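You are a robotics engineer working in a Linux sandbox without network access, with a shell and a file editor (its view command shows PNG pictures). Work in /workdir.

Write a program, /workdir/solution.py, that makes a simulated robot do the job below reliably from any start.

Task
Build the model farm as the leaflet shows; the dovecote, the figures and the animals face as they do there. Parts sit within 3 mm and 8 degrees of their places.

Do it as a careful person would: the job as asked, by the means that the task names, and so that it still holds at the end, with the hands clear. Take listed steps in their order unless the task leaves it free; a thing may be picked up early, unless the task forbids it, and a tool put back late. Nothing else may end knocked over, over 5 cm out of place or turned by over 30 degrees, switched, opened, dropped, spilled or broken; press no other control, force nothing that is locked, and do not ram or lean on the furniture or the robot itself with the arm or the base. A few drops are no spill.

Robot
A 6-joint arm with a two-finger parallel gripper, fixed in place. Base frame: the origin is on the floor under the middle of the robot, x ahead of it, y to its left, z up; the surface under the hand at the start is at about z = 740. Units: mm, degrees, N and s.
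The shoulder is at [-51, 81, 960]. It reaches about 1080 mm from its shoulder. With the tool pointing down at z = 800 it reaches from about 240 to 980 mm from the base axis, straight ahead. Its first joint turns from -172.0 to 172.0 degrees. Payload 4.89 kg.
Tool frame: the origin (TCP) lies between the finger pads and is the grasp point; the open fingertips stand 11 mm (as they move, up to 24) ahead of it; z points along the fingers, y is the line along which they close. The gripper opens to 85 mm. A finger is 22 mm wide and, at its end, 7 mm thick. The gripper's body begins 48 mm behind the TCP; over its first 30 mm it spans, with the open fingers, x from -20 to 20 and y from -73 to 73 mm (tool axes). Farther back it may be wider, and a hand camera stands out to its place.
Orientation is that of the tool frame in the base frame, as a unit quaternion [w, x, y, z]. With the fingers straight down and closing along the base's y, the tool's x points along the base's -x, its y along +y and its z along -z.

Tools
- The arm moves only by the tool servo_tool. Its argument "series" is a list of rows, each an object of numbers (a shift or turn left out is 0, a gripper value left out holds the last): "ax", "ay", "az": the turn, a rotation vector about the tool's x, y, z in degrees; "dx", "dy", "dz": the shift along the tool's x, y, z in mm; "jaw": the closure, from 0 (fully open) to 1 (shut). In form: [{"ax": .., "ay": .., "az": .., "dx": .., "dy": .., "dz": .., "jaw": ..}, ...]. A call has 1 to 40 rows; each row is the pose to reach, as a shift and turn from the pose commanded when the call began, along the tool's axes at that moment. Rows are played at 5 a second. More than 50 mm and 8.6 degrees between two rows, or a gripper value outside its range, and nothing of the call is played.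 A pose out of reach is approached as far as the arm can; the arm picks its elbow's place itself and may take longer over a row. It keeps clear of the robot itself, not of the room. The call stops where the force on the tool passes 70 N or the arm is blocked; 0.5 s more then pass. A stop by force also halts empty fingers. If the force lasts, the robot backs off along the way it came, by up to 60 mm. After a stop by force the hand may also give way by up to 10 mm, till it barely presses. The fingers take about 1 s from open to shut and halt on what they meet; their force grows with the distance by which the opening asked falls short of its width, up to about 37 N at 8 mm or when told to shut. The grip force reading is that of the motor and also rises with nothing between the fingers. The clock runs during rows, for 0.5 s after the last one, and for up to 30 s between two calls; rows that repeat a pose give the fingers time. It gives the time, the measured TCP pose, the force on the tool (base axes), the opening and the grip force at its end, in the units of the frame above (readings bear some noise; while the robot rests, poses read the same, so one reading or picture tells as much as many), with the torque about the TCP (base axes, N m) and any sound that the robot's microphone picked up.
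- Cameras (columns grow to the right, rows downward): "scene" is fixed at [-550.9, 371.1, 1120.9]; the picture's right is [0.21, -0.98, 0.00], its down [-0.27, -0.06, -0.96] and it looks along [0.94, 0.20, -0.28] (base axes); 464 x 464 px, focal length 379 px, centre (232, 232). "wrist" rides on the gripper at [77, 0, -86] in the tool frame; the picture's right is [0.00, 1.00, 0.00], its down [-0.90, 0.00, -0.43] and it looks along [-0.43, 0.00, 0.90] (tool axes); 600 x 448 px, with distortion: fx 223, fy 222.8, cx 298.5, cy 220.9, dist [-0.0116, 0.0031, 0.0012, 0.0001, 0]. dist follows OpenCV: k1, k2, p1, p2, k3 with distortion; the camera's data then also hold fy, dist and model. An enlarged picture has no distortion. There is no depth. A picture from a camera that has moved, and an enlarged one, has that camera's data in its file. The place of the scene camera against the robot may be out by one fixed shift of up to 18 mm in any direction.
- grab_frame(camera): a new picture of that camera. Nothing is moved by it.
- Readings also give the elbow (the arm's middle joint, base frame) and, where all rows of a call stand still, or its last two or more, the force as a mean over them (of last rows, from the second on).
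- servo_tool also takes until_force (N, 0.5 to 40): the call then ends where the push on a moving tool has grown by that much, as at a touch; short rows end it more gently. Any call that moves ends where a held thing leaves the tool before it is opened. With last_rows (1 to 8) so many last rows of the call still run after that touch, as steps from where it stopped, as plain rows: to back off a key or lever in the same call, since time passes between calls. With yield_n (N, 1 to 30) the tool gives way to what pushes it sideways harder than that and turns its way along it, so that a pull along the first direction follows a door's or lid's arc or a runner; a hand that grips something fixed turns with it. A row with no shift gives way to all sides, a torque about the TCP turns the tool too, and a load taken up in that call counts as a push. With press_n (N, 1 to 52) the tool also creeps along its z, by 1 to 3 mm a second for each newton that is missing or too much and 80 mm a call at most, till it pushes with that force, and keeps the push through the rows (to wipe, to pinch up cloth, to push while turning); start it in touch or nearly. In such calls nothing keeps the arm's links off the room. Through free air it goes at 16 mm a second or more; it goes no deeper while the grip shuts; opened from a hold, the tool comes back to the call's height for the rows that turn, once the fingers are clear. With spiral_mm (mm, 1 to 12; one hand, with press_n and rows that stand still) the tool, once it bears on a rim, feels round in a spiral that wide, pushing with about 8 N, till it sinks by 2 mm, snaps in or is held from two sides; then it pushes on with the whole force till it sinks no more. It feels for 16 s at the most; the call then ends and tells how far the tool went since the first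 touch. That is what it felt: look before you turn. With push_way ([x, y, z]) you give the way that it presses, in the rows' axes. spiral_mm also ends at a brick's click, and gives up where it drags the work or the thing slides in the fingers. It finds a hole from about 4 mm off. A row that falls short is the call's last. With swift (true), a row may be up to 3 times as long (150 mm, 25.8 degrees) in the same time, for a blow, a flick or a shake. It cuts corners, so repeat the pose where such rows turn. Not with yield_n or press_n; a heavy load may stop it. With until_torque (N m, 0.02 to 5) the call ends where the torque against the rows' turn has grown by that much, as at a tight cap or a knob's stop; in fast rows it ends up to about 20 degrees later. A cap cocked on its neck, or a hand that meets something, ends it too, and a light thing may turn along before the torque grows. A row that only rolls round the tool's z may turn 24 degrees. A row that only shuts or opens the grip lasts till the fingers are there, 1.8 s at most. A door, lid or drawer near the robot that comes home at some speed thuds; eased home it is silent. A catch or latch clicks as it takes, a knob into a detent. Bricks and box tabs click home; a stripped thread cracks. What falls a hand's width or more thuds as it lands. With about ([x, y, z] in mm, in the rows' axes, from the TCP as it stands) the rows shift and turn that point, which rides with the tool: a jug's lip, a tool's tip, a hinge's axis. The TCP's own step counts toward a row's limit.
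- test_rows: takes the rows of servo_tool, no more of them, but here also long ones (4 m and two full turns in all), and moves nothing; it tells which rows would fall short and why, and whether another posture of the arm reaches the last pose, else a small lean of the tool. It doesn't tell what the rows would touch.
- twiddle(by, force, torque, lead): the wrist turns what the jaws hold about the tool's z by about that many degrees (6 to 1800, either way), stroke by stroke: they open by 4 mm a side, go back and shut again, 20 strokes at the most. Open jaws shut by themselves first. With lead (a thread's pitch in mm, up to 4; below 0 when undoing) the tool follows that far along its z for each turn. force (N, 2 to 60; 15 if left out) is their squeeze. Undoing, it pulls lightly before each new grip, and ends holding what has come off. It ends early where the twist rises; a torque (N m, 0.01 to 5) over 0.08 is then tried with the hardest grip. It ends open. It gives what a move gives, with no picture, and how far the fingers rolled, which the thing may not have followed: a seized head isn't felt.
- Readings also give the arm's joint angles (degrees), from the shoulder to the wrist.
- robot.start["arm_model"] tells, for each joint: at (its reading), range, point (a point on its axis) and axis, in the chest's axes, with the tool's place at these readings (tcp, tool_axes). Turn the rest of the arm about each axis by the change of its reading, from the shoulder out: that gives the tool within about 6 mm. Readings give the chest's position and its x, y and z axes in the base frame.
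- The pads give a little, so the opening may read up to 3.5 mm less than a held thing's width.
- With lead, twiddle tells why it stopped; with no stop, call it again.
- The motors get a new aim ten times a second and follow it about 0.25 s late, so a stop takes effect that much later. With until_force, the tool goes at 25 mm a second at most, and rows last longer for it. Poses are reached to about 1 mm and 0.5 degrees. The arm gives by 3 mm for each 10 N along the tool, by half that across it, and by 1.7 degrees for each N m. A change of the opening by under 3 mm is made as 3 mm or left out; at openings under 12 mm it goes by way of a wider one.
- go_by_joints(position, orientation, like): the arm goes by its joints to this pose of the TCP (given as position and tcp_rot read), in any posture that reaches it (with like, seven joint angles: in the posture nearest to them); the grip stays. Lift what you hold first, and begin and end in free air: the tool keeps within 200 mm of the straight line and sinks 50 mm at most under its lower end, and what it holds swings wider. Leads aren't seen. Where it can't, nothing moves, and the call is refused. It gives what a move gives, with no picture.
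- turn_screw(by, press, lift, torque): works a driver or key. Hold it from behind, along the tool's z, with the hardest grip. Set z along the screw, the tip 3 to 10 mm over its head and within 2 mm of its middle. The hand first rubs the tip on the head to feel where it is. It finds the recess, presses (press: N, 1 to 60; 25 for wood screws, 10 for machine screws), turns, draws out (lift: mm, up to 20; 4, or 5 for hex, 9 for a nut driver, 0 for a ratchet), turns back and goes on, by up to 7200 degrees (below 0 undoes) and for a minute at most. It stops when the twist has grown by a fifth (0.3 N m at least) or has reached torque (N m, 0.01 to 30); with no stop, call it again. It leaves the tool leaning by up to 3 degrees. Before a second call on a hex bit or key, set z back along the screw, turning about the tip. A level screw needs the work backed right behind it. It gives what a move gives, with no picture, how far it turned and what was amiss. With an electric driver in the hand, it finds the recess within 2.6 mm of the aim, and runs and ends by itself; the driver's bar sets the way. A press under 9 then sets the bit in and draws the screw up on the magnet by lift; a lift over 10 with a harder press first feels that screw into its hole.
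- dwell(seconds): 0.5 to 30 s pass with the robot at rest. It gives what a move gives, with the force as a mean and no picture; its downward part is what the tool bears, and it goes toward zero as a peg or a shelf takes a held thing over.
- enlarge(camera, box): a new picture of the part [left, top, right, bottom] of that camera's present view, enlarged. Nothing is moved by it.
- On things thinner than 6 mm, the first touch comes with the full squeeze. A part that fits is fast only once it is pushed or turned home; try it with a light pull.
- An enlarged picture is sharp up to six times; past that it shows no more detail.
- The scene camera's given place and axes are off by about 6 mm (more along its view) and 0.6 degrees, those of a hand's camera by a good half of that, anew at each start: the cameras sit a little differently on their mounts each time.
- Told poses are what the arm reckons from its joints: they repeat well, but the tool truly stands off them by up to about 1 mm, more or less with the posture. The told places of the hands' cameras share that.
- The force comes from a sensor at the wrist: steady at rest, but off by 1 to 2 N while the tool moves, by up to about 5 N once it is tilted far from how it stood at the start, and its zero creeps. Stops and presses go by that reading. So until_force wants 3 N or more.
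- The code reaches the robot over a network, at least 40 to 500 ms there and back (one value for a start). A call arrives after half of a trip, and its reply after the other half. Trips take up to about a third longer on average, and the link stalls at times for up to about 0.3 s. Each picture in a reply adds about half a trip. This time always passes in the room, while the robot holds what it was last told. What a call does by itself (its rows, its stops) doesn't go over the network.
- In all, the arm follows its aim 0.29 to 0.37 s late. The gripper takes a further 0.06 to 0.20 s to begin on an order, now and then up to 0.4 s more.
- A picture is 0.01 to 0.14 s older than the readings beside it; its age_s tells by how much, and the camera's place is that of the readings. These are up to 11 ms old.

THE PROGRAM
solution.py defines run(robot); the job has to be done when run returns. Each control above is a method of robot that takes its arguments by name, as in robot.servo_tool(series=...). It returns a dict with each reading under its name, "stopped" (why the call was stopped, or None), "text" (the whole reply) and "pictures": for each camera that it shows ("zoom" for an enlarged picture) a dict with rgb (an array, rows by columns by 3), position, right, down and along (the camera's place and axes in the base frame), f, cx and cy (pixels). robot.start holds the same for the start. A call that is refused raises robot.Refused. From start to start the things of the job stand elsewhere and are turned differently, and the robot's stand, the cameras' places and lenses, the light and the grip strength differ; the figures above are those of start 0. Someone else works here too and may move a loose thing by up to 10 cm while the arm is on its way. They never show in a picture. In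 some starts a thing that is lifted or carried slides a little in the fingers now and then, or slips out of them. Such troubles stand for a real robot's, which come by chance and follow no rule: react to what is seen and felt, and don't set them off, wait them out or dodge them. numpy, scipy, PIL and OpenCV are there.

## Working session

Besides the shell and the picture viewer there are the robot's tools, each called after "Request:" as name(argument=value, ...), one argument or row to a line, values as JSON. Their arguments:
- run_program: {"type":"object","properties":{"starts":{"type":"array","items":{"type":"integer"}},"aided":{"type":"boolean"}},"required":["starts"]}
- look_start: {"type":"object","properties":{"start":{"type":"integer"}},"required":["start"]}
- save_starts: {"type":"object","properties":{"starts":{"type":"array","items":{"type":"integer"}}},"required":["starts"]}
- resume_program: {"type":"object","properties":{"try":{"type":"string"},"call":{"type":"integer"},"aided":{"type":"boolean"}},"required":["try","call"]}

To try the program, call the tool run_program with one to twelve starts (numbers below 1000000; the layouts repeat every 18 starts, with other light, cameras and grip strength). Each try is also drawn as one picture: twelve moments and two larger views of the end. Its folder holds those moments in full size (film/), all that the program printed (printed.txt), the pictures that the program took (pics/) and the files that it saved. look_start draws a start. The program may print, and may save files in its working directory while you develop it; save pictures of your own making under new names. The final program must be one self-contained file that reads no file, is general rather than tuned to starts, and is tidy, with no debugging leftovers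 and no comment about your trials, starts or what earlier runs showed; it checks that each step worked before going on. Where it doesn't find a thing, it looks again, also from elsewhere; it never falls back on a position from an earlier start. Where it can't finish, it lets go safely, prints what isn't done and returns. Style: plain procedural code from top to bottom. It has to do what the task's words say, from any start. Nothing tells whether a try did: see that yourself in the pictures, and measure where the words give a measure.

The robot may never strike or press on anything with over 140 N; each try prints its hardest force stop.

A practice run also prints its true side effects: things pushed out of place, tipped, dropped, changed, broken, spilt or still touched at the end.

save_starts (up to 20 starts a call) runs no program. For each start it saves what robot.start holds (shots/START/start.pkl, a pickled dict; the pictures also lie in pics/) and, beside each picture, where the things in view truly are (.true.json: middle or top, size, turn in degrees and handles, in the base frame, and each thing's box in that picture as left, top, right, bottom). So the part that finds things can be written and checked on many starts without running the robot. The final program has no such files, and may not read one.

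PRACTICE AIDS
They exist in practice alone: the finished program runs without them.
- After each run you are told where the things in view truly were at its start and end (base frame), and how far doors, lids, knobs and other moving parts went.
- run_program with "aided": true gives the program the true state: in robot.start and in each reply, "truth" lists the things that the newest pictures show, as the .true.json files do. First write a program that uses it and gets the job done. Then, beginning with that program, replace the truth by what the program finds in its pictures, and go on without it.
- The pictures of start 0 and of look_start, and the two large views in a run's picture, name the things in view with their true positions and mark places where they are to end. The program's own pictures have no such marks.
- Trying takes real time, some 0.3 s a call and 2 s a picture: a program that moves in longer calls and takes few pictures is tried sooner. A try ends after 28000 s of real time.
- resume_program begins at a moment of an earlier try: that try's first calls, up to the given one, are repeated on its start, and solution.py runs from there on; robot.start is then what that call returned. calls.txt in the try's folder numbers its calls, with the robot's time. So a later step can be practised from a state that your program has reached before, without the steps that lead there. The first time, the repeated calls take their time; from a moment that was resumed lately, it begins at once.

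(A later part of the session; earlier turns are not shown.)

```bash
cd /workdir/dev; cat src/i_work.py
```

```text
# ------------------------------------------------------------------------------------------------------------ finding

def lose(part):
    part.last, part.pose = part.last if part.pose is None else part.pose, None


def fit_plate(job, views, shifts):
    """The plate's pose as the views show it, sought from each of the shifts, and the mean share of matched edges."""
    others = [(shape, T, 1.5) for shape, T, _ in obstacles(job)[1:]]
    fits = [fit_pose(job.lawn, pose(shift) @ job.plate, views, others, (6, 4, 2, 1), (3, 3, .05, .01, .01, 1))
            for shift in shifts]
    trace(job, "plate", np.array([mean_share(fits[0][1])]), fits[0][0][:3, 3], turn_vector(fits[0][0])[2])  # DEV
    return max(((T, mean_share(shares)) for T, shares in fits), key=lambda fit: fit[1])


def track_plate(job, views):
    """The plate lies loose. If the views hint that it has been pushed, it is pictured anew from all sides, and all
    that is on it goes along."""
    T, share = fit_plate(job, views, [0 * X])
    if share < .3 or share > .55 and np.abs(apply(T, job.lawn.every) - apply(job.plate, job.lawn.every)).max() > 1.3:
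        T, share = fit_plate(job, plate_views(job), cube(0 * X, (5, 5, 0))[::2].tolist() + [0 * X])
        trace(job, "note plate", share, T[:3, 3], turn_vector(T)[2])  # DEV
        if share > .6:
            for thing in [part for part in (sitter(job, place) for place in job.places) if part] + job.places:
                thing.pose = T @ inverse(job.plate) @ thing.pose
            job.plate = T


def refit(job, part, views, reaches, slack):
    """Fits a part's pose anew. Gives the share of matched edges, the pose and how many views showed it."""
    others = obstacles(job, part)
    fits = [fit_pose(part.kind.shape, part.pose @ T, views, others, reaches, slack) for T in part.kind.play]
    T, shares = fits[np.argmax([mean_share(shares, 0) + .04 * (k == 0) for k, (_, shares) in enumerate(fits)])]
    return mean_share(shares, 0), true_facing(part.kind, T, views, others), np.isfinite(shares).sum()


def review(job, views):
    """Checks each known part that two or more of the views show; one that is not where it was counts as lost."""
    track_plate(job, views)
    for part in [part for part in job.parts if part.pose is not None]:
        share, T, count = refit(job, part, views_of(part.kind, part.pose, views), (1.5, 1, .8), (1, 1, .3, .7, .7, 2))
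        if count > 1:  # DEV
            trace(job, "review", part.kind.name, float(share), distance(part.kind, part.pose, T))  # DEV
        if count > 1 and (share < .45 or distance(part.kind, part.pose, T) > 3):
            lose(part)


def survey(job, azimuths, rows):
    """Pictures the table in rows of tiles from several sides and finds all parts. Gives the views."""
    tiles = [(x, y, 15) for x in (-420, -140, 140, 420) for y in rows[::1 if x in (-420, 140) else -1]]
    views = []
    map_heights(job)
    for azimuth in azimuths:
        tiles.reverse()
        for tile in tiles:
            views += look(job, np.array(tile), (140, 95, 20), azimuth, 33, 380)
    review(job, views)
    find_parts(job, views, (TABLE_AREA[0], (rows[0] - 94, rows[-1] + 110)))
    return views


def look_around(job, spot, radius, least=.68):
    """Pictures the surroundings of a spot from four sides and finds the parts there anew."""
    views = []
    map_heights(job)
    for azimuth, slant in ((-150, 35), (-30, 35), (90, 20), (-90, 42)):
        views += look(job, np.r_[spot[:2], 20], (radius + 30, radius + 30, 20), azimuth, slant, 230 + radius)
    review(job, views)
    region = [np.clip((middle - radius, middle + radius), *span) for middle, span in zip(spot, TABLE_AREA)]
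    find_parts(job, views, region, least)


def make_sure(job, part):
    """Follows up a hint of a part, if there is one. Tells whether the part's pose is known then."""
    if part.hint is not None:
        lose(part)
        look_around(job, apply(part.hint, part.kind.centre), 70)
        part.hint = None
    return part.pose is not None


def recover(job, part):
    """Tells whether a part's pose is known or can be found. It is sought where it was and all over the table, then
    again with the gap by the leaflet, and at last where it was with less rigour."""
    spot = None if part.last is None else apply(part.last, part.kind.centre)
    for radius, azimuths, rows in ((130, (-115, -15, 150), (-160, 25)), (190, (-165, -65, 40), (-160, 10, 180))):
        if not make_sure(job, part) and len(rows) > 2:
            close_in(job)
        if part.pose is None and spot is not None:
            look_around(job, spot, radius)
        if not make_sure(job, part):
            survey(job, azimuths, rows)
    if not make_sure(job, part) and spot is not None:
        look_around(job, spot, 60, .45)
        part.hint = None
    return part.pose is not None


# ----------------------------------------------------------------------------------------------------------- handling

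FAR = 16  # a part that has moved farther than this in the fingers is put down and gripped anew
HOPS = np.array(sorted(itertools.product(range(-2, 3), range(-2, 3), [0]), key=np.linalg.norm)[:13])


def picture_of(job, kind, T, margin):
    points = apply(T, kind.corners)
    return snap(job, np.vstack([points + margin * way for way in (X, -X, Y, -Y)]))


def still_there(job, part, view, least, slack):
    """Checks that at least such a share of a part's edges shows where it should, and that it faces as was thought.
    Corrects its pose."""
    share, T, _ = refit(job, part, [view], (2.5, 1.5, 1, .7), slack)
    trace(job, "there", part.kind.name, share, T[:3, 3] - part.pose[:3, 3], turn_vector(T @ inverse(part.pose)))  # DEV
    if share < least or np.linalg.norm(apply(T, part.kind.centre) - apply(part.pose, part.kind.centre)) > 6:
        lose(part)
        return False
    turned, part.pose = angle(T[:3, 0], part.pose[:3, 0]) > 45, T
    return not turned


def let_go(job, gap):
    """Opens the fingers and draws the hand back till it is clear of everything."""
    set_jaw(job, gap)
    map_heights(job)
    back = job.tool @ pose(-45 * Z)
    clear = clear_of_all(job, back, 85)
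    move(job, glide(job, job.tool, back, 9) + glide(job, back, clear, 20) + [clear] * 2)


def release(job, part, gap):
    part.last = job.tool @ job.held
    let_go(job, min(gap, 85))


def hover(job, tool, gap):
    """Travels to a pose a little way back from this one, with the fingers so far open. Tells whether it got there."""
    map_heights(job)
    return travel(job, clear_of_all(job, tool @ pose(-45 * Z), gap), gap)


def grasp(job, tool, deeper=0):
    """Goes in to a pose, and so much deeper if there is room, and shuts the fingers. Tells whether it got there."""
    back, near, end = (tool @ pose(depth * Z) for depth in (-45, -4, deeper))
    if move(job, glide(job, job.tool, back, 5) + glide(job, back, near, 5) + [near], until_force=5):
        move(job, glide(job, job.tool, end, 1) + [end] * 2, until_force=5)
    there = (inverse(tool) @ job.tool)[2, 3] > -1.5
    if there:
        set_jaw(job, 0)
    return there


def pick_up(job, part, plan, tries):
    """Grips a part and lifts it, if it is still where it was seen, and tells whether it did. job.held is then its pose
    in the tool's frame."""
    gap = min(plan.width + plan.spare, 85)
    if not hover(job, part.pose @ plan.grip, gap):
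        part.failed.append(plan.grip)
        return False
    view = picture_of(job, part.kind, part.pose, 12)
    if not still_there(job, part, view, max(.35, .68 - .08 * tries), (1.5, 1.5, .1, .1, .1, 2)):
        return False
    tool = part.pose @ plan.grip
    there = grasp(job, tool, 2.5 if plan.width < 8 else 0)
    trace(job, "gripped", part.kind.name, there, plan.width, job.gap)  # DEV
    if not there or not -6 < job.gap - plan.width < 3.5 or job.gap < 2:
        part.failed.append(plan.grip)
        let_go(job, gap)
        lose(part)
        return False
    off = inverse(job.tool) @ tool
    job.held = pose(off[:3, 3] * (1, 0, 1)) @ turn(Y, turn_vector(off)[1]) @ inverse(plan.grip)
    job.hold = job.gap
    lose(part)
    map_heights(job)
    move(job, [raised(job.tool, height) for height in (2, 5, 9, 14, 20, 20)])
    return True


def slide(job, part, shift):
    """Presses on a part with the shut fingertips and draws it along the ground."""
    points = apply(part.pose, part.kind.body.skin.at)
    middle = apply(part.pose, part.kind.centre)
    top = np.r_[middle[:2], points[np.linalg.norm((points - middle)[:, :2], axis=1) < 8, 2].max()]
    tools = np.array([pose(top + Z * 11 * np.sin(np.radians(abs(lean)))) @ turn(Z, yaw) @ turn(Y, 180 + lean)
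                      @ pose(-finger_tip(0) * Z) for yaw in range(0, 360, 15) for lean in (0, -15, 15, -30, 30)])
    costs = sum(room_cost(job, pose(step + 3 * Z) @ tools, np.zeros(len(tools), int), {0: 0})[0]
                for step in (0 * X, shift))
    tool, shares = tools[costs.argmin()], np.r_[0, np.linspace(0, 1, min(5 + int(np.linalg.norm(shift) / 2), 34)), 1]
    part.pose = pose(shift) @ part.pose
    lose(part)
    if np.isfinite(costs).any() and travel(job, clear_of_all(job, raised(tool, 25), job.gap), 0):
        if go(job, raised(tool, 5), stride=5, until_force=4) and feel(job, -Z, [.7] * 14, 3):
            move(job, [pose(shift * share) @ job.tool for share in shares], press_n=5, push_way=downwards(job))
        go(job, raised(job.tool, 50), stride=10)


def downwards(job):
    return (-Z @ job.aim[:3, :3]).round(4).tolist()


def sinking(job):
    """The way in which a part slides between the pads, in the tool's frame."""
    return unit(np.multiply(downwards(job), (1, 0, 1)))


def narrowed(job):
    """Tells whether the fingers have closed further: the part has left them, or slid to where it is thinner."""
    return job.gap < job.hold - 1.5


def holding(job):
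    """Tells whether something is still between the fingers. If they have closed further, they get time to shut."""
    if narrowed(job):
        trace(job, "note narrowed", job.hold, job.gap)  # DEV
        set_jaw(job, 0)
        trace(job, "note shut", job.gap)  # DEV
        job.hold = job.gap
    return job.gap > 1.5


def height_over(job, held, goal):
    return (job.tool @ held - goal)[2, 3]


def fit_held(job, kind, held, view, give=1.):
    """Fits a held part's pose in the tool's frame to a view. Gives a merit and the pose. The merit is the share of
    matched edges; where few edges show, it stays near the middle."""
    twist = 1.5 if kind.build in (finial, cypress, *FIGURES) else .7
    rock = 3 if kind.build is sheep else .7
    T, shares = fit_pose(kind.true, job.tool @ held, [view], obstacles(job), (1.5 * give, 1.5, 1, .7, .5),
                         (give, .6, .5 * give ** 2, rock, 2 * give, twist), job.tool)
    count = len(outline(kind.true, T, view, obstacles(job) + view.hand)[0])
    return (np.nan_to_num(shares[0]) * count + .6 * 20) / (count + 20), inverse(job.tool) @ T


def far_slips(job, kind, view):
    """Of all poses to which the held part may have slid and swung between the pads, the few that suit a view best."""
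    shifts = np.array([pose((x, 0, z)) for x in range(-24, 25, 3) for z in range(-3, 58, 3)])
    poses = np.vstack([shifts @ turn(Y, swing) @ job.held for swing in range(-48, 49, 6)])
    x, y, z = spread(poses, kind.body.skin.at[:600]).T
    padded = (np.abs(x) < 11) & (np.abs(z - finger_tip(job.gap) + PAD / 2) < PAD / 2)
    poses = poses[np.abs(np.where(padded, y, -99).max(0) - np.where(padded, y, 99).min(0) - job.gap) < 3]
    prepare(job, [view], [])
    return distinct(kind, poses, WEIGHTS @ likeness(job, kind, job.tool @ poses, [view], 80, 3))


def see_held(job, kind, view, gauged):
    """How the held part sits in the hand, as a view shows it: a merit and the pose.

    As a rule it sits as it did, but it may have slid and swung. If its height has just been gauged, after it failed
    to go in, then a swing or a shift to the side is likely.
    """
    fits = [fit_held(job, kind, job.held, view)]
    if gauged or fits[0][0] < .8:
        shifts = np.outer((0, -3, 3), np.cross(Y, sinking(job))) if gauged else np.outer((0, 4, 8), sinking(job))
        guesses = [pose(shift) @ turn(Y, swing) @ job.held for shift in shifts for swing in (0, -7, 7)]
        fits += [fit_held(job, kind, guess, view, 1.6) for guess in guesses + far_slips(job, kind, view)]
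    doubts = [(.06 if gauged and abs(height_over(job, T, job.tool @ job.held)) < 2.5 else .16)
              + .15 * (distance(kind, job.held, T) > FAR) + (merit < .68) for merit, T in fits[1:]]
    best = np.argmax([merit - doubt for (merit, _), doubt in zip(fits, [0] + doubts)])
    job.fits = fits  # DEV
    trace(job, "held", kind.name, best, fits[0][0], max(f[0] for f in fits) if best == 0 else fits[best][0], (fits[best][1] @ inverse(job.held))[:3, 3], turn_vector(fits[best][1] @ inverse(job.held)), "HELD", job.held[:3].round(4).ravel().tolist())  # DEV
    return fits[best]


def see_seat(job, place, T, view):
    """The share of a place's edges that a view shows, and by how much the place lies off its expected pose. T is the
    pose of the part that is to go there."""
    others = [(part.kind.shape, part.pose, 1.5) for part in job.parts
              if part.pose is not None and part.kind.build not in place.bearers] + [(place.kind.shape, T, .6)]
    U, shares = fit_pose(place.seat, job.plate, [view], others, (3, 2, 1.3, .8, .5),
                         (1.2, 1.2, .15, .01, .01, .7 if place.bearers else .1), raised(place.pose, place.kind.depth))
    seat = U @ inverse(job.plate) if shares[0] > .5 else np.eye(4)
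    trace(job, "seat", shares, apply(seat, place.pose[:3, 3]) - place.pose[:3, 3], turn_vector(seat)[2])  # DEV
    return shares[0], seat


def check_held(job, kind, gauged):
    """Looks at the held part and corrects its pose in the hand. Tells whether it sits about as it did."""
    before = job.held
    merit, job.held = see_held(job, kind, picture_of(job, kind, job.tool @ job.held, 20), gauged)
    return merit > .35 and distance(kind, before, job.held) < FAR


def carry(job, kind, goal, gauged=False):
    """Takes the held part over its goal, so high that it hits nothing if it slides down in the fingers, and looks at
    it there. Tells whether it got there and sits about as it did."""
    if narrowed(job) and not (holding(job) and check_held(job, kind, False)):
        return False
    load = apply(job.held, kind.cloud)
    load = np.vstack([load, load + Z * max(finger_tip(job.gap) - load[:, 2].min() - 10, 0)])
    tool = goal @ inverse(job.held)
    tool = raised(tool, 18 - headroom(job.wide[-1:], tool[None], np.vstack([hand(round(job.gap)).cloud, load]))[0, 0])
    there = any(holding(job) and travel(job, tool, load=load) for _ in range(3))
    return there and holding(job) and check_held(job, kind, gauged)


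def spare_spot(job, part):
    """A pose on open ground in which the held part can be left with the least turning, or None."""
    grips = [(inverse(job.held), round(job.gap))]
    rests = sorted(part.kind.rests, key=lambda down: -down @ job.held[2, :3])
    spots = (free_spot(job, part, down, grips, grips) for down in rests)
    return next((spot for spot in spots if spot is not None), None)


def put_down(job, part, goal):
    """Lowers the held part to a pose on open ground. If none is given, or the part has slid too far for it, it goes to
    a spare spot."""
    for _ in range(3):
        goal = spare_spot(job, part) if goal is None and holding(job) else goal
        if goal is not None and carry(job, part.kind, goal):
            target = raised(goal, 9) @ inverse(job.held)
            if move(job, glide(job, job.tool, target, 4) + [target], until_force=4):
                feel(job, -Z, [.7] * 28 + [2] * 30, 3)
            part.pose = raised(job.tool @ job.held, -height_over(job, job.held, goal))
            return
        goal = None
    if holding(job):
        feel(job, -Z, [2] * 150, 3)


def touch_down(job, goal, depth):
    """Lowers the held part towards its goal till it meets something, slowly at the socket's rim and floor."""
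    seat, height = goal @ inverse(job.held), height_over(job, job.held, goal)
    over = raised(seat, height)
    move(job, glide(job, job.tool, over, 2)[:-1] + [over] * 2)
    heights = np.r_[height:depth + 2.5:-1.3, depth + 2.5:depth - 2:-.6, depth - 2.5:1.5:-1, 1.5:-5:-.6]
    if move(job, [raised(seat, level) for level in heights[heights < height]], until_force=4):
        feel(job, -Z, [.8] * 15)
    trace(job, "down", height_over(job, job.held, goal))  # DEV


def lift_off(job, height):
    move(job, [raised(job.aim, rise) for rise in np.linspace(1, height, 4)])


def line_up(job, place, goal):
    """Lowers the held part till it is just over its place, and looks at both. Gives the goal as it is seen there, or
    None if the place is not as it should be."""
    kind = place.kind
    over = raised(goal, kind.depth + 9) @ inverse(job.held)
    move(job, glide(job, job.tool, over, 4) + [over] * 2, until_force=4)
    if blind(job, job.tool[None], goal[:3, 3] + (kind.depth + 9) * Z)[0] or not holding(job):
        return goal
    view = picture_of(job, kind, job.tool @ job.held, 26)
    before = job.held  # DEV
    merit = fit_held(job, kind, job.held, view)[0]  # DEV
    job.held = fit_held(job, kind, job.held, view)[1]
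    trace(job, "held", kind.name, 0, merit, merit, (job.held @ inverse(before))[:3, 3], turn_vector(job.held @ inverse(before)), "HELD", before[:3].round(4).ravel().tolist())  # DEV
    share, seat = see_seat(job, place, job.tool @ job.held, view)
    return None if share < .5 and place.tries < 3 else seat @ goal


def insert(job, depth, felt, goal, firm, attempt):
    """Leads the held part from just over its goal into it. Tells whether it went in, both by its pose in the hand as
    it is seen and as it was felt.

    The first two attempts go straight in, and in the second a firm grip feels round in a spiral; later ones try spot
    after spot.
    """
    for number, shift in enumerate(HOPS[:1 if attempt < 2 else None]):
        if number:
            lift_off(job, depth + 4.5 - min(height_over(job, job.held, goal), depth))
        if holding(job):
            touch_down(job, pose(shift @ job.farm[:3, :3]) @ goal, depth)
        left = height_over(job, job.held, goal)
        if holding(job) and 1.5 < left < (depth + 9 if firm and attempt < 2 else depth - 4):
            spiral = {"spiral_mm": 2.5} if attempt == 1 and left > depth - 4 else {}
            move(job, [job.aim] * 5, press_n=8, push_way=downwards(job), **spiral)
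            trace(job, "spiral" if spiral else "press", height_over(job, job.held, goal))  # DEV
        left = max(height_over(job, job.held, goal), height_over(job, felt, goal))
        if not holding(job) or left < depth / 2 - .5:
            return holding(job) and left > -5
    return False


def gauge(job, goal, depth):
    """Touches the rim beside a socket with the held part, to feel how far this has sunk in the fingers. Tells whether
    the rim is about where it should be."""
    lift_off(job, depth + 5 - min(height_over(job, job.held, goal), 0))
    goals = np.array([pose(apply(turn(Z, heading), 4.5 * X)) @ goal for heading in (45, 135, 225, 315)])
    costs = room_cost(job, raised(goals, depth) @ inverse(job.held), np.full(4, round(job.gap)), {0: 0})[0]
    touch_down(job, goals[costs.argmin()], depth)
    early = height_over(job, job.held, goal) - depth
    trace(job, "gauge", early)  # DEV
    if 1.2 < early < FAR:
        job.held = pose(sinking(job) * early / (sinking(job) @ downwards(job))) @ job.held
    return -5 < early < FAR


def set_in(job, place, plan):
    """Carries the held part to its place and sets it in. Gives its pose there, or None if it did not go in."""
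    kind = place.kind
    for attempt in range(4):
        felt = job.held
        goal = line_up(job, place, plan.goal) if carry(job, kind, plan.goal, attempt % 2) else None
        if goal is None or insert(job, kind.depth, felt, goal, kind.grips.flaws[plan.number] < 5, attempt):
            return goal
        job.held = felt
        if attempt == 3 or not holding(job) or not gauge(job, goal, kind.depth):
            return None


def check_place(job, part):
    """Looks whether the plate has moved and whether a part that was just let go of stands in its place."""
    lawn = cube((*part.pose[:2, 3] * .6, 10), (110, 80, 10))
    view = snap(job, np.vstack([apply(part.pose, part.kind.corners), lawn]))
    track_plate(job, [view])
    still_there(job, part, view, .6, (1, 1, .5, .5, .5, 2))


def straighten(job, part, place):
    """Stands the canopy upright if it leans in its holes, by a pinch across its eaves. Its feet then stand off to the
    other side, so the pinch aims beyond the middle, and farther each time that it leans the same way."""
    grips, sides = part.kind.grips, []
    while len(sides) < 5 and part is sitter(job, place) and angle(part.pose[:3, 2], Z) > 3:
        sides.append(np.sign(part.pose[1, 2]))
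        map_heights(job, part)
        costs = room_cost(job, place.pose @ grips.tools, grips.widths, {16: 0})[0] + grips.flaws
        costs[(np.abs(grips.tools[:, 1, 1]) < .99) | (grips.widths < 20)] = np.inf
        tool = place.pose @ pose(-sides[-1] * (.7 + .4 * sides.count(sides[-1])) * Y) @ grips.tools[costs.argmin()]
        gap = grips.widths[costs.argmin()] + 18
        trace(job, "note straighten", angle(part.pose[:3, 2], Z) * sides[-1], costs.min())  # DEV
        if np.isfinite(costs).any() and hover(job, tool, gap):
            view = picture_of(job, part.kind, place.pose, 24)
            grasp(job, see_seat(job, place, part.pose, view)[1] @ tool)
            let_go(job, gap)
            part.pose = place.pose
            check_place(job, part)


def carry_out(job, part, place, plan):
    """Takes a part to a rest or into its place, as planned."""
    trace(job, "PLAN", part.kind.name, plan.final, plan.cost, plan.width, plan.spare, plan.grip[:3, 3], "y", plan.grip[:3, 1], "z", plan.grip[:3, 2], "from", part.pose[:3, 3], "to", plan.goal[:3, 3])  # DEV
    if not pick_up(job, part, plan, place.tries):
        return
    if not plan.final:
        put_down(job, part, plan.goal)
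        release(job, part, plan.width + 12)
        return
    part.pose = set_in(job, place, plan)
    if part.pose is None:
        part.failed.append(plan.grip)
        put_down(job, part, None)
        release(job, part, plan.width + 12)
        for spot in (apply(part.last, part.kind.centre), 0 * X):
            look_around(job, spot, 140)
        return
    release(job, part, plan.width + 6)
    check_place(job, part)
    if part.kind.build is canopy:
        straighten(job, part, place)


def empty_places(job):
    return [place for place in job.places if sitter(job, place) is None]


def loose_parts(job):
    seated = [sitter(job, place) for place in job.places]
    return [part for part in job.parts if all(part is not other for other in seated)]


def on_plate(job, part):
    points = apply(inverse(job.plate) @ part.pose, part.kind.cloud)
    return (np.abs(points[:, :2] - (-5, 0)) < (147, 80)).all(1).any()


def shift_one(job, parts, place):
    """Moves one of the parts towards the place that is due, or aside if it belongs elsewhere. If none can be gripped,
    one is slid to where it can. Tells whether there was a way."""
    homes = [next(home for home in empty_places(job) if home.kind is part.kind) for part in parts]
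    plans = [(find_plan(job, part, home, home is not place), part) for part, home in zip(parts, homes)]
    plans = [(plan, part) for plan, part in plans if plan is not None]
    if plans:
        plan, part = min(plans, key=lambda entry: entry[0].cost)
        carry_out(job, part, place, plan)
        return True
    for part, home in zip(parts, homes):
        shift = find_slide(job, part, home)
        trace(job, "no plan", part.kind.name)  # DEV
        trace(job, "slide", shift)  # DEV
        if shift is not None:
            slide(job, part, shift)
            return True
    return False


def fill(job, place):
    """Makes one move towards filling a place. Whatever has fallen on the plate is taken off it first."""
    for part in loose_parts(job):
        if (part.kind is place.kind or part.pose is not None and on_plate(job, part)) and not recover(job, part):
            place.tries += 3
    known = [part for part in loose_parts(job) if part.pose is not None]
    fallen, due = [part for part in known if on_plate(job, part)], [part for part in known if part.kind is place.kind]
    if not (sitter(job, place) or shift_one(job, fallen, place) or shift_one(job, due, place)):
        place.tries += 2
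        close_in(job)
        for part in due:
            lose(part)
```

```bash
cd /workdir/dev; cat src/j_run.py; cat src/dtrace.py 2>/dev/null || cat dtrace.py; wc -l src/*.py; ls
```

```text
# --------------------------------------------------------------------------------------------------------------- job

TRIES = 11  # for each place


def begin(robot):
    """The state of the job. Until the plate is found, the farm's frame is the base frame."""
    start = robot.start
    job = SimpleNamespace(robot=robot, farm=np.eye(4), mount=np.zeros(7), lens=make_view(start["pictures"]["wrist"]),
                          furniture=solid(furniture()), hold=0, held=None, stand=None,
                          shoulder=np.add(start["chest position"], start["arm_model"]["point"][0]))
    read(job, start)
    job.aim, job.camera = job.tool, inverse(job.told) @ job.lens.told
    set_leaflet(job, pose((152, 132, TABLE)), 575)  # all the room that it may take
    lawn = model(plate(), area=1e4)
    job.lawn, job.plate = trimmed(lawn, lawn.rim.at[:, 2] > PLATE_TOP - 1), np.eye(4)
    job.parts, job.places = make_parts(job.lawn)
    seams = model([(WOOD, points) for _, points in furniture() + plate()[1:]], area=1e5).rim.at
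    job.seams = seams[(seams[:, 2] > TABLE - 1) & (seams[:, 1] < 200)]
    return job


def finished(job):
    """Tells whether all places are filled, or the one that is due has had all its tries."""
    return all(place.tries > TRIES for place in empty_places(job)[:1])


def fill_places(job):
    """Fills the places in the leaflet's order, as long as there is hope."""
    while not finished(job):
        place = empty_places(job)[0]
        place.tries += 1
        fill(job, place)


def run(robot):
    job = begin(robot)
    if not calibrate(job):
        print("Not done: the base plate was not found.")
        return
    job.stand = find_leaflet(survey(job, (-140, -40, 90), (-160, 25)))
    for part in job.parts:
        recover(job, part)
    for _ in range(3):
        fill_places(job)
        look_around(job, np.zeros(2), 140)
        if finished(job):
            break
    missing = [place.kind.name for place in empty_places(job)]
    print("Not done: " + ", ".join(missing) if missing else "The farm is built.")
import pickle, time, os
cv2.setNumThreads(1)
_T0 = time.time()
_N = [0]
np.set_printoptions(suppress=True, linewidth=220, precision=2)
def trace(job, what, *a):
    f = open("trace.txt", "a")
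    if what == "move":
        r, T, o = a
        job.t = r["t"]; _N[0] += 1
        D = inverse(T) @ job.tool
        extra = [l for l in r["text"].split("\n") if l.split(":")[0] not in ("t", "position", "mean force", "tcp_rot", "contact_force", "ft_torque", "grip_width", "finger_force", "elbow", "chest position", "chest axes", "joint angles", "joints allow a turn about the tool's z of")]
        print(f"  mv t={r['t']:.1f} at", job.tool[:3, 3], "err", job.tool[:3, 3] - T[:3, 3], turn_vector(D), "F", job.force, "gap", r["grip_width"], r["finger_force"], o or "", r["stopped"] or "", extra or "", file=f)
    elif what == "snap":
        v = a[0]; v.n = _N[0] = _N[0] + 1
        os.makedirs("v", exist_ok=True)
        pickle.dump(dict(told=v.told, told_f=v.told_f, centre=v.centre, size=v.size, tool=v.tool, gap=job.gap, farm=job.farm, mount=job.mount, truth=a[1].get("truth"),
                         png=cv2.imencode(".png", v.rgb)[1]), open(f"v/{v.n:04d}.pkl", "wb"))
        print(f"  snap {v.n}", file=f)
    else:
        print(f"[{getattr(job, 't', 0):.0f}s real {time.time() - _T0:.0f} cpu {time.process_time():.0f}]", what, *[np.round(x, 2) if isinstance(x, (float, np.ndarray)) else x for x in a], file=f)
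INJECT = 0
_travel, _begin, _pick = travel, begin, pick_up
def begin(robot):
    job = _begin(robot)
    job.rng, job.fresh = np.random.default_rng(int(robot.start["pictures"]["wrist"]["rgb"].astype(int).sum())), False
    return job
def pick_up(job, part, plan, tries):
    job.fresh = job.rng.random() < INJECT and tries < 4
    return _pick(job, part, plan, tries)
def travel(job, target, gap=None, load=np.zeros((0, 3))):
    if len(load) and job.fresh:
        job.fresh = False
        poses = route(job, target, np.vstack([hand(round(job.gap)).cloud, load]), 0)
        if leeway(job, np.array(poses)).min() > 0:
            k = job.rng.integers(1, max(2, len(poses) - 4))
            move(job, poses[:k]); trace(job, "note DROP", job.tool[:3, 3].round()); move(job, poses[k:k + 2], min(job.gap + 8, 85)); set_jaw(job, 0)
            return False
    return _travel(job, target, gap, load)
SLIP = .75
_pick2 = pick_up
def pick_up(job, part, plan, tries):
    if part.kind.build in (cypress, *FIGURES) and plan.final and tries < 2 and job.rng.random() < SLIP and part.pose[2, 2] > .99:
        d, a = job.rng.uniform(9, 24), job.rng.uniform(-12, 12)
        grip = pose(d * Z) @ plan.grip @ turn(Y, a)
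        p = apply(inverse(grip), part.kind.body.skin.at)
        p = p[(np.abs(p[:, 0]) < 11) & (p[:, 2] < finger_tip(18))]
        if len(p) > 20 and leeway(job, part.pose @ grip) > 3:
            width = int(round(np.ptp(p[:, 1])))
            trace(job, "note STAGED", d, a, plan.width, width)
            ok = _pick2(job, part, SimpleNamespace(**{**vars(plan), "grip": grip, "width": width, "spare": plan.width + plan.spare - width}), tries)
            if ok:
                job.held, job.hold = job.held @ grip @ inverse(plan.grip), plan.width
            return ok
    return _pick2(job, part, plan, tries)
   204 src/a_geom.py
   192 src/b_parts.py
    84 src/c_kinds.py
   139 src/d_see.py
   247 src/e_arm.py
   175 src/f_plate.py
   332 src/g_search.py
   224 src/h_plan.py
   503 src/i_work.py
    52 src/j_run.py
  2152 total
__pycache__
around.py
base.py
build.py
cal3.npy
chk.py
col.out
col.pkl
col.py
colfit.py
dtrace.py
e1.py
e2.py
e3.py
e4.py
ed.py
ends.py
facing.pkl
facing2.pkl
fin.py
final_031.py
geo.py
hc.py
lib.py
lint.py
m1.png
m2.png
m3.png
m4.png
meas.py
mkref.py
mont.py
odd.sh
p_a.out
p_b.out
pl.py
plate.py
pt.sh
recal.pkl
recal.py
ref
ref_bak
seq.py
show.py
sm.py
src
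src_023
src_025
src_028
src_030
st.py
t1.py
t10.py
t11.py
t11b.py
t12.py
t13.py
t14.py
t15.py
t16.py
t17.py
t18.py
t19.py
t2.py
t20.py
t21.py
t22.py
t23.py
t24.py
t25.py
t26.py
t27.py
t28.py
t29.py
t3.py
t30.py
t31.py
t32.py
t33.py
t34.py
t35.py
t36.py
t37.py
t38.py
t4.py
t5.py
t6.py
t7.py
t8.py
t9.py
tr.py
tune.out
tune.py
x_cal.py
x_cyp.py
x_fine.py
x_probe.py
x_survey.py
```

```bash
cd /workdir/dev; cat src/c_kinds.py; cat src/h_plan.py; grep -h "narrowed\|note shut\|STAGED" ../runs/03[3-8]_*/trace.txt | head -80
```

```text
# ------------------------------------------------------------------------------------------------------------- kinds

# For each shape: how many turns about its upright axis look alike, how deep it goes into its place, and the slots
# that the trays have for it.
KINDS = {long_wall: (2, 10, [(-275, 80)]), short_wall: (2, 10, [(-389.5, 80), (-389.5, 5)]),
         post: (4, 10, [(-325, 10), (-275, 10)]), donkey: (1, 10, [(-220, 10)]), beam: (2, 10, []),
         barn_roof: (2, 7, []), well: (2, 10, [(300, 65)]), dovecote_foot: (1, 10, [(220, 65)]), canopy: (2, 14, []),
         dovecote_loft: (1, 8, []), dovecote_roof: (4, 8, []), finial: (8, 12, []),
         cypress: (4, 10, [(375, 80), (375, 10)]), sheep: (1, 10, [(325, -70)]), shepherd: (1, 10, [(210, -20)]),
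         flower_seller: (1, 10, [(265, -20)]), hen_keeper: (1, 10, [(320, -10)])}

# The leaflet's steps in their order: the shape, its place and the shapes that it is lined up with, if not the plate.
STEPS = [(short_wall, (-134, 39, 10), []), (short_wall, (-16, 39, 10), []), (long_wall, (-75, 70, 10), []),
         (post, (-134, -3, 10), []), (post, (-16, -3, 10), []), (donkey, (-75, 25, 10), []),
         (beam, (-75, -3, 73), [post]), (barn_roof, (-75, 35, 78), []),
         (well, (50, -48, 10), []), (dovecote_foot, (80, 45, 10), []),
         (canopy, (50, -48, 28), [well]), (dovecote_loft, (80, 45, 62), [dovecote_foot]),
         (dovecote_roof, (80, 45, 104), [dovecote_loft]), (finial, (80, 45, 139), [dovecote_roof]),
         (cypress, (27, 62, 10), []), (cypress, (132, 55, 10), []), (sheep, (-73, -60, 10), []),
         (shepherd, (-127, -58, 10), []), (flower_seller, (-15, -58, 10), []), (hen_keeper, (115, -52, 10), [])]

SIGHTS = unit([p for p in itertools.product(range(-2, 3), repeat=3) if 2 in np.abs(p)])
SPOTS = 200


def resting_faces(shape, centre, tipping):
    """The directions that can point down with the shape at rest, even if it is tipped by so many degrees."""
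    planes = ConvexHull(shape.every - centre).equations
    faces = []
    for normal in planes[np.argsort(-planes[:, 3]), :3]:
        rays = apply(turn_onto(Z, normal), [apply(turn(Z, a) @ turn(X, tipping), Z) for a in range(0, 360, 45)])
        exits = planes[(rays @ planes[:, :3].T / -planes[:, 3]).argmax(1), :3]
        if (exits @ normal > .9995).all() and all(face @ normal < .99 for face in faces):
            faces.append(normal)
    return faces


def edges_seen(shape, eye):
    chosen = facing_edges(shape, eye)[0][:2 * SPOTS]
    return chosen[~hidden(shape, shape.rim.at[chosen], eye, -.05)]


def make_kind(build):
    folds, depth, slots = KINDS[build]
    shape, body = model(build()), model(bulk(build))
    if build is beam:  # its long edges look like those of any dark seam, so its ends count for more
        shape = trimmed(shape, (np.abs(shape.rim.at[:, 0]) > 50) | (RANDOM.random(len(shape.rim.at)) < .35))
    middles = [(c.min(0) + c.mean(0) * 2 + c.max(0)) / 4 for c in body.corners]
    centre = np.average(middles, 0, [h.area for h in body.hulls])
    spots, normals = shape.skin.at[:SPOTS], shape.skin.normal[:SPOTS]
    showing = np.array([np.maximum(normals @ way, 0) * ~hidden(shape, spots, 500 * way, -.05) for way in SIGHTS])
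    lines = np.array([np.resize(edges_seen(shape, 500 * way), SPOTS) for way in SIGHTS])
    alike = [turn(Z, 360 * k / folds) for k in range(folds)]
    if build in (beam, long_wall):
        alike += [T @ pose(2 * shape.middle) @ turn(X, 180) for T in alike]
    play = [turn(X, lean) for lean in ((0, -3.5, 3.5, -7, 7) if build is canopy else (0,))]  # loose in its holes
    rests = resting_faces(body, centre, 4)
    if build is dovecote_roof:  # too flat to be set upright from its side, but let go at a slant it rights itself
        rests += [apply(turn(axis, 30), -Z) for axis in (X, -X, Y, -Y)]
    corners = body.every[ConvexHull(body.every).vertices]
    carved = build in (donkey, sheep, cypress, *FIGURES)
    true = trimmed(shape, (shape.rim.piece == 0) | (RANDOM.random(len(shape.rim.at)) < (.15 if carved else 1)))
    marks = cdist(shape.rim.at * (-1, -1, 1), shape.rim.at).min(1) > 1.2
    return SimpleNamespace(build=build, name=build.__name__.replace("_", " "), shape=shape, body=body, true=true,
                           marks=marks, centre=centre, alike=alike, depth=depth, slots=slots, lines=lines,
                           showing=showing.astype(np.float32), corners=corners, play=play, grips=None,
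                           cloud=np.vstack([corners, body.rim.at[:250], body.skin.at[:150]]),
                           lies=[-Z] + resting_faces(body, centre, 0), rests=rests)


def make_parts(lawn):
    """One record for each part and one for each place; places are in the order of the steps."""
    kinds = {build: make_kind(build) for build in KINDS}
    parts = [SimpleNamespace(kind=kinds[build], pose=None, last=None, hint=None, failed=[]) for build, _, _ in STEPS]
    places = []
    for build, at, bearers in STEPS:
        pieces = [(material, points + spot) for other, spot, _ in STEPS if other in bearers
                  for material, points in other()]
        near = np.linalg.norm((lawn.rim.at - at)[:, :2], axis=1) < 130
        seat = model(pieces, 1., 1e4) if bearers else trimmed(lawn, near)
        places.append(SimpleNamespace(kind=kinds[build], pose=pose(at), bearers=bearers, seat=seat, tries=0))
    return parts, places


# ------------------------------------------------------------------------------------------------------------- grips

TABLE_AREA = ((-560, 550), (-254, 300))
PAD = 36  # the length of a finger's pad
LANES = np.array([0, 3, 7, 11, 15, 19, 24, 32, 45, 60])
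BITES = np.array([5.5, 7.5, 9.5, 12, 15, 18, 21, 25, 29, 34, 40, 47, 55, 63])
SPARES = {5: 2.5, 9: 1, 16: 0}  # by how much the fingers may be opened wider than the part, and the cost of it
REGRIP = 9  # the cost of putting a part down and taking it up anew


def closing_ways(kind):
    """The directions along which the fingers may close on a part: across two opposite flats."""
    if kind.build in FIGURES:
        return [X] + [apply(turn(Z, a), X) for a in range(18, 180, 36)]
    if kind.build is cypress:
        return [apply(turn(Z, a), X) for a in range(15, 180, 30)]
    if kind.build is finial:
        return [apply(turn(Z, a), X) for a in np.arange(22.5, 180, 45)]
    return [X, Y, Z]


def pinches(points, facing, centre, spacing):
    """The sound pinches of a part that is given in the tool's axes: rows of the TCP, the width and a flaw.

    facing is the part of each point's normal that lies along the closing direction. Of pinches that lie closer
    together than spacing, the best is kept.
    """
    best = {}
    for lane in np.unique(np.r_[LANES, -LANES]) + centre[0]:
        aside = np.abs(points[:, 0] - lane)
        if (aside < 7).sum() < 10:
            continue
        near = aside < 23
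        (x, y, z), aside, normal = points[near].T, aside[near], facing[near]
        tips = z[aside < 11].min() + BITES[:, None]
        pad = (aside < 10) & (z < tips - 1) & (z > tips - PAD)
        high, low = np.where(pad, y, -999).max(1, keepdims=True), np.where(pad, y, 999).min(1, keepdims=True)
        bulging = ((y > high + 1.2) | (y < low - 1.2)) & (z < tips + 2) & ((aside < 13) | (z < tips - PAD))
        sides = pad & (y > high - .5) & (normal > .96), pad & (y < low + .5) & (normal < -.96)
        for k in np.flatnonzero((np.minimum(sides[0].sum(1), sides[1].sum(1)) > 1) & ~bulging.any(1)):
            width = (high - low)[k, 0]
            patches = [np.c_[x[side[k]], z[side[k]]] for side in sides]
            middles = [patch.mean(0) for patch in patches]
            sizes = [np.sqrt(patch.var(0).sum()) for patch in patches]
            depth = tips[k, 0] - finger_tip(min(width, 85))
            skew = np.linalg.norm(middles[0] - middles[1]) - sum(sizes)
            if 4 < width < 77 and skew < 2 and z.min() > depth - 43 and points[:, 2].min() > depth - 56:
                contact = np.mean(middles, 0)
                flaw = ((np.linalg.norm(contact - centre[::2]) + 12) / (np.mean(sizes) + 2) * .7 + max(skew + 2, 0) * .3
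                        + abs(contact[0] - lane) * .25 + abs(lane - centre[0]) * .03
                        + max(7 - tips[k, 0] + contact[1], 0) * .4)
                group = k, round((lane - centre[0]) / spacing)
                if flaw < best.get(group, [11])[-1]:
                    best[group] = lane, (high + low)[k, 0] / 2, depth, width, flaw
    return best.values()


def holds(kind, way):
    """The pieces of a part that may be pinched along a direction, as sets of their numbers."""
    return [range(len(kind.body.hulls))] + [[0], [1]] * int(kind.build is canopy and way[0] == 1)


def find_grips(kind):
    """All sound grips of a part: the tool's poses in the part's frame, the widths and the flaws."""
    if kind.grips is None:
        skin, tools, rows = kind.body.skin, [], []
        spacing = 4 if kind.build is cypress else 16  # the cypresses' places are tight
        for y, pieces in [(way, pieces) for way in closing_ways(kind) for pieces in holds(kind, way)]:
            points, normals, mine = skin.at[:5000], skin.normal[:5000], np.isin(skin.piece[:5000], pieces)
            for degrees in range(0, 360, 15):
                z = apply(turn(y, degrees), unit(np.cross(y, X if abs(y[0]) < .5 else Z)))
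                axes = np.c_[np.cross(y, z), y, z]
                for *place, width, flaw in pinches(points[mine] @ axes, normals[mine] @ y, kind.centre @ axes, spacing):
                    rest = points[~mine][:600] @ axes - place
                    if all((gaps(hand(min(round(width) + spare, 85)).front, rest) > 1).all() for spare in (0, 8, 16)):
                        tools += [pose(axes @ place, axes), pose(axes @ place, axes * (-1, -1, 1))]
                        rows += [(width, flaw)] * 2
        widths, flaws = np.array(rows).T
        kind.grips = SimpleNamespace(tools=np.array(tools), widths=widths.round().astype(int), flaws=flaws)
    return kind.grips


@functools.cache
def sweep(width, spare):
    """Points of the hand as it opens from a width and draws back."""
    shut, wide = hand(width).cloud, hand(min(width + spare, 85)).cloud
    return np.vstack([wide, shut[shut[:, 2] > finger_tip(width) - 3], wide[::5] - 20 * Z, wide[2::5] - 45 * Z])


def lean_cost(cosines):
    degrees = np.degrees(np.arccos(np.clip(cosines, -1, 1)))
    return np.where(degrees < 62, (degrees / 28) ** 2 + degrees / 30, np.inf)


def room_cost(job, tools, widths, spares):
    """For tool poses: a cost for leaning, awkward postures and lack of room, and the best of the spare openings."""
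    costs = np.full((len(spares), len(tools)), np.inf)
    fit = leeway(job, np.array([tools, raised(tools, 70), raised(tools @ pose(-45 * Z), 70)])).min(0) > 3
    base = lean_cost(-tools[:, 2, 2]) + 2 * (leeway(job, tools) < 40)
    for width in np.unique(widths):
        chosen = np.flatnonzero(fit & np.isfinite(base) & (widths == width))
        for number, (spare, cost) in enumerate(spares.items()):
            room = headroom(job.wide, tools[chosen], sweep(width, spare))
            costs[number, chosen] = np.where(room[0] > 1.2, cost + (2, 4, 1.5) @ np.clip(1 - room / 5, 0, 1), np.inf)
            chosen = chosen[room[0] > 1.2]
    return base + costs.min(0), np.array(list(spares))[costs.argmin(0)]


def rest_pose(kind, down):
    """The part at rest on the board with this direction pointing down, its centre over the origin."""
    T = turn_onto(down, -Z) @ pose(-kind.centre)
    return raised(T, -apply(T, kind.corners)[:, 2].min())


def rest_costs(kind):
    """For each way that the part can rest and each grip: the cost of that grip on open ground."""
    grips = find_grips(kind)
    costs = np.full((len(kind.rests), len(grips.tools)), np.inf)
    for number, down in enumerate(kind.rests):
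        tools = rest_pose(kind, down) @ grips.tools
        leans = lean_cost(-tools[:, 2, 2])
        for width in np.unique(grips.widths):
            chosen = np.flatnonzero(np.isfinite(leans) & (grips.widths == width))
            room = (tools[chosen, 2, :3] @ sweep(width, 9).T).min(1) + tools[chosen, 2, 3]
            costs[number, chosen] = np.where(room > 2, leans[chosen] + 7 * np.clip(1 - room / 5, 0, 1), np.inf)
    return costs


def blind(job, tools, spot):
    """For each tool pose: whether something stands between the hand's camera and the spot."""
    eyes = (tools @ job.camera)[:, None, :3, 3]
    line = spot + (eyes - spot) * np.linspace(.1, 1, 25)[:, None]
    return (line[..., 2] < job.heights.take(cells(line))).any(1)


def goal_costs(job, place):
    """For each grip: the cost of setting the part into its place with it, and the part's pose there. The camera should
    see the place, and not from straight above, where the part hides its own foot."""
    kind, grips = place.kind, find_grips(place.kind)
    goals = place.pose @ np.array(kind.alike)
    mouth = place.pose[:3, 3] + (kind.depth + 5) * Z
    costs = np.array([room_cost(job, tools, grips.widths, {6: 0})[0]
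                      + 1.5 * blind(job, raised(tools, kind.depth), mouth)
                      + 4 * (unit((tools @ job.camera)[:, :3, 3] - place.pose[:3, 3])[:, 2] > .97)
                      for tools in goals[:, None] @ grips.tools])
    return costs.min(0), goals[costs.argmin(0)]


def find_plan(job, part, place, aside=False):
    """The cheapest grip for the part as it lies. It leads to the place, or else to a rest from where a better grip
    can be had; for a part that is only to be moved aside, always to a rest. Gives None if there is no way."""
    kind, grips = part.kind, find_grips(part.kind)
    map_heights(job, part)
    direct, goals = goal_costs(job, place)
    resting = rest_costs(kind)
    onward = direct = direct + grips.flaws
    for _ in range(3):
        seconds = resting + onward
        detours = resting + .6 * grips.flaws + seconds.min(1, keepdims=True) + REGRIP
        rests, onward = np.where(detours.min(0) < direct, detours.argmin(0), -1), np.minimum(detours.min(0), direct)
    if aside:
        rests, onward = detours.argmin(0), detours.min(0)
    tools = part.pose @ grips.tools
    useful = np.flatnonzero(np.isfinite(onward))
    costs, spares = room_cost(job, tools[useful], grips.widths[useful], SPARES)
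    costs += onward[useful]
    for failed in part.failed:
        costs += 4 * np.exp(-np.linalg.norm(grips.tools[useful] - failed, axis=(1, 2)) / 8)
    for best in np.argsort(costs)[:40]:
        k = useful[best]
        if np.isfinite(costs[best]):
            second = seconds[rests[k]].argmin()  # second ^ 1 is the same grip with the camera on the other side
            first, *others = ((grips.tools[n], grips.widths[n]) for n in (k, second, second ^ 1))
            goal = goals[k] if rests[k] < 0 else free_spot(job, part, kind.rests[rests[k]], [first], others)
            if goal is not None:
                return SimpleNamespace(number=k, grip=grips.tools[k], width=grips.widths[k], spare=spares[best],
                                       goal=goal, final=rests[k] < 0, cost=costs[best])
    return None


def free_spot(job, part, down, firsts, seconds):
    """A pose on the bare board with room all round, in which one of the first grips and one of the second can be used.
    A grip is the tool's pose in the part's frame and the width."""
    kind = part.kind
    lying = rest_pose(kind, down)
    spots = np.array([(x, y, 0) for x in range(-375, 376, 25) for y in (-165, -140, -115, -60)])
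    poses = np.array([pose(spot) @ turn(Z, yaw) @ lying for spot in spots for yaw in range(0, 360, 30)])
    ring = apply(lying, kind.cloud[::3]) * (1, 1, 0)
    halo = apply(inverse(lying), np.vstack([ring + 12 * way for way in (X, -X, Y, -Y)]))
    poses = poses[(headroom(job.wide[-1:], poses, halo)[0] > -.5) & (headroom([-job.heights], poses, halo)[0] < .5)]
    costs = np.linalg.norm(poses[:, :2, 3], axis=1) / 200
    for grips in (firsts, seconds):
        costs += np.min([room_cost(job, poses @ tool, np.full(len(poses), width), {16: 0})[0]
                         for tool, width in grips], 0)
    return poses[costs.argmin()] if np.isfinite(costs).any() else None


def find_slide(job, part, place):
    """For a part that is hemmed in: a short shift along the ground after which it can be gripped well, or None."""
    kind, start, found = part.kind, part.pose, []
    if apply(start, kind.corners)[:, 2].min() > PLATE_TOP + 5:
        return None
    map_heights(job, part)
    middle, least = apply(start, kind.centre), min(headroom([job.heights], start[None], kind.cloud)[0, 0], 0) - 2.5
    for length in (10, 25, 50, 90, 140):
        for shift in [apply(turn(Z, heading), length * X) for heading in range(0, 360, 45)]:
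            path = np.array([pose(shift * share) @ start for share in np.linspace(0, 1, 8)])
            if headroom([job.heights], path, kind.cloud).min() > least and on_table(middle + shift, 14):
                flat = lower(job, kind, levelled(kind, path[-1])[None])[0]
                part.pose = flat if borne(job, kind, flat) else path[-1]
                plan = find_plan(job, part, place)
                steps = np.abs(job.heights.take(cells(cube(middle + shift, 12))) - job.heights.take(cells(middle)))
                if plan is not None:
                    found.append((plan.cost + length / 10 + steps.mean() + RANDOM.uniform(0, 4), shift))
        if found and length > 10:
            break
    part.pose = start
    return min(found, key=lambda entry: entry[0])[1] if found else None


def on_table(point, margin):
    return all(low + margin < value < high - margin for value, (low, high) in zip(point, TABLE_AREA))
[759s real 1013 cpu 90] note narrowed 21.6 19.6
[761s real 1014 cpu 90] note shut 19.6
[805s real 1069 cpu 93] note STAGED 10.46 3.0 24 24
[915s real 1205 cpu 98] note STAGED 10.71 -3.68 14 14
[1022s real 1404 cpu 104] note STAGED 13.01 -1.19 19 19
[832s real 1091 cpu 97] note STAGED 18.32 8.02 24 22
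[850s real 1105 cpu 97] note narrowed 24 22.4
[851s real 1106 cpu 97] note shut 22.4
[1004s real 1314 cpu 110] note STAGED 20.13 2.13 19 18
[1206s real 1609 cpu 134] note STAGED 17.63 -9.01 14 13
[1301s real 1716 cpu 141] note STAGED 19.3 4.97 19 19
[682s real 912 cpu 91] note STAGED 17.07 2.46 24 21
[702s real 929 cpu 91] note narrowed 24 20.4
[703s real 930 cpu 91] note shut 20.4
[809s real 1059 cpu 102] note STAGED 19.61 -3.06 24 22
[826s real 1073 cpu 102] note narrowed 24 22.1
[827s real 1074 cpu 102] note shut 22.1
[950s real 1230 cpu 114] note STAGED 9.82 -10.86 19 19
[1063s real 1435 cpu 121] note STAGED 9.68 -11.6 19 19
[801s real 1052 cpu 93] note STAGED 22.1 -7.9 21 15
[826s real 1075 cpu 93] note narrowed 21 15.5
[828s real 1077 cpu 93] note shut 15.5
[843s real 1094 cpu 94] note narrowed 15.5 0.0
[844s real 1096 cpu 94] note shut 0.0
```

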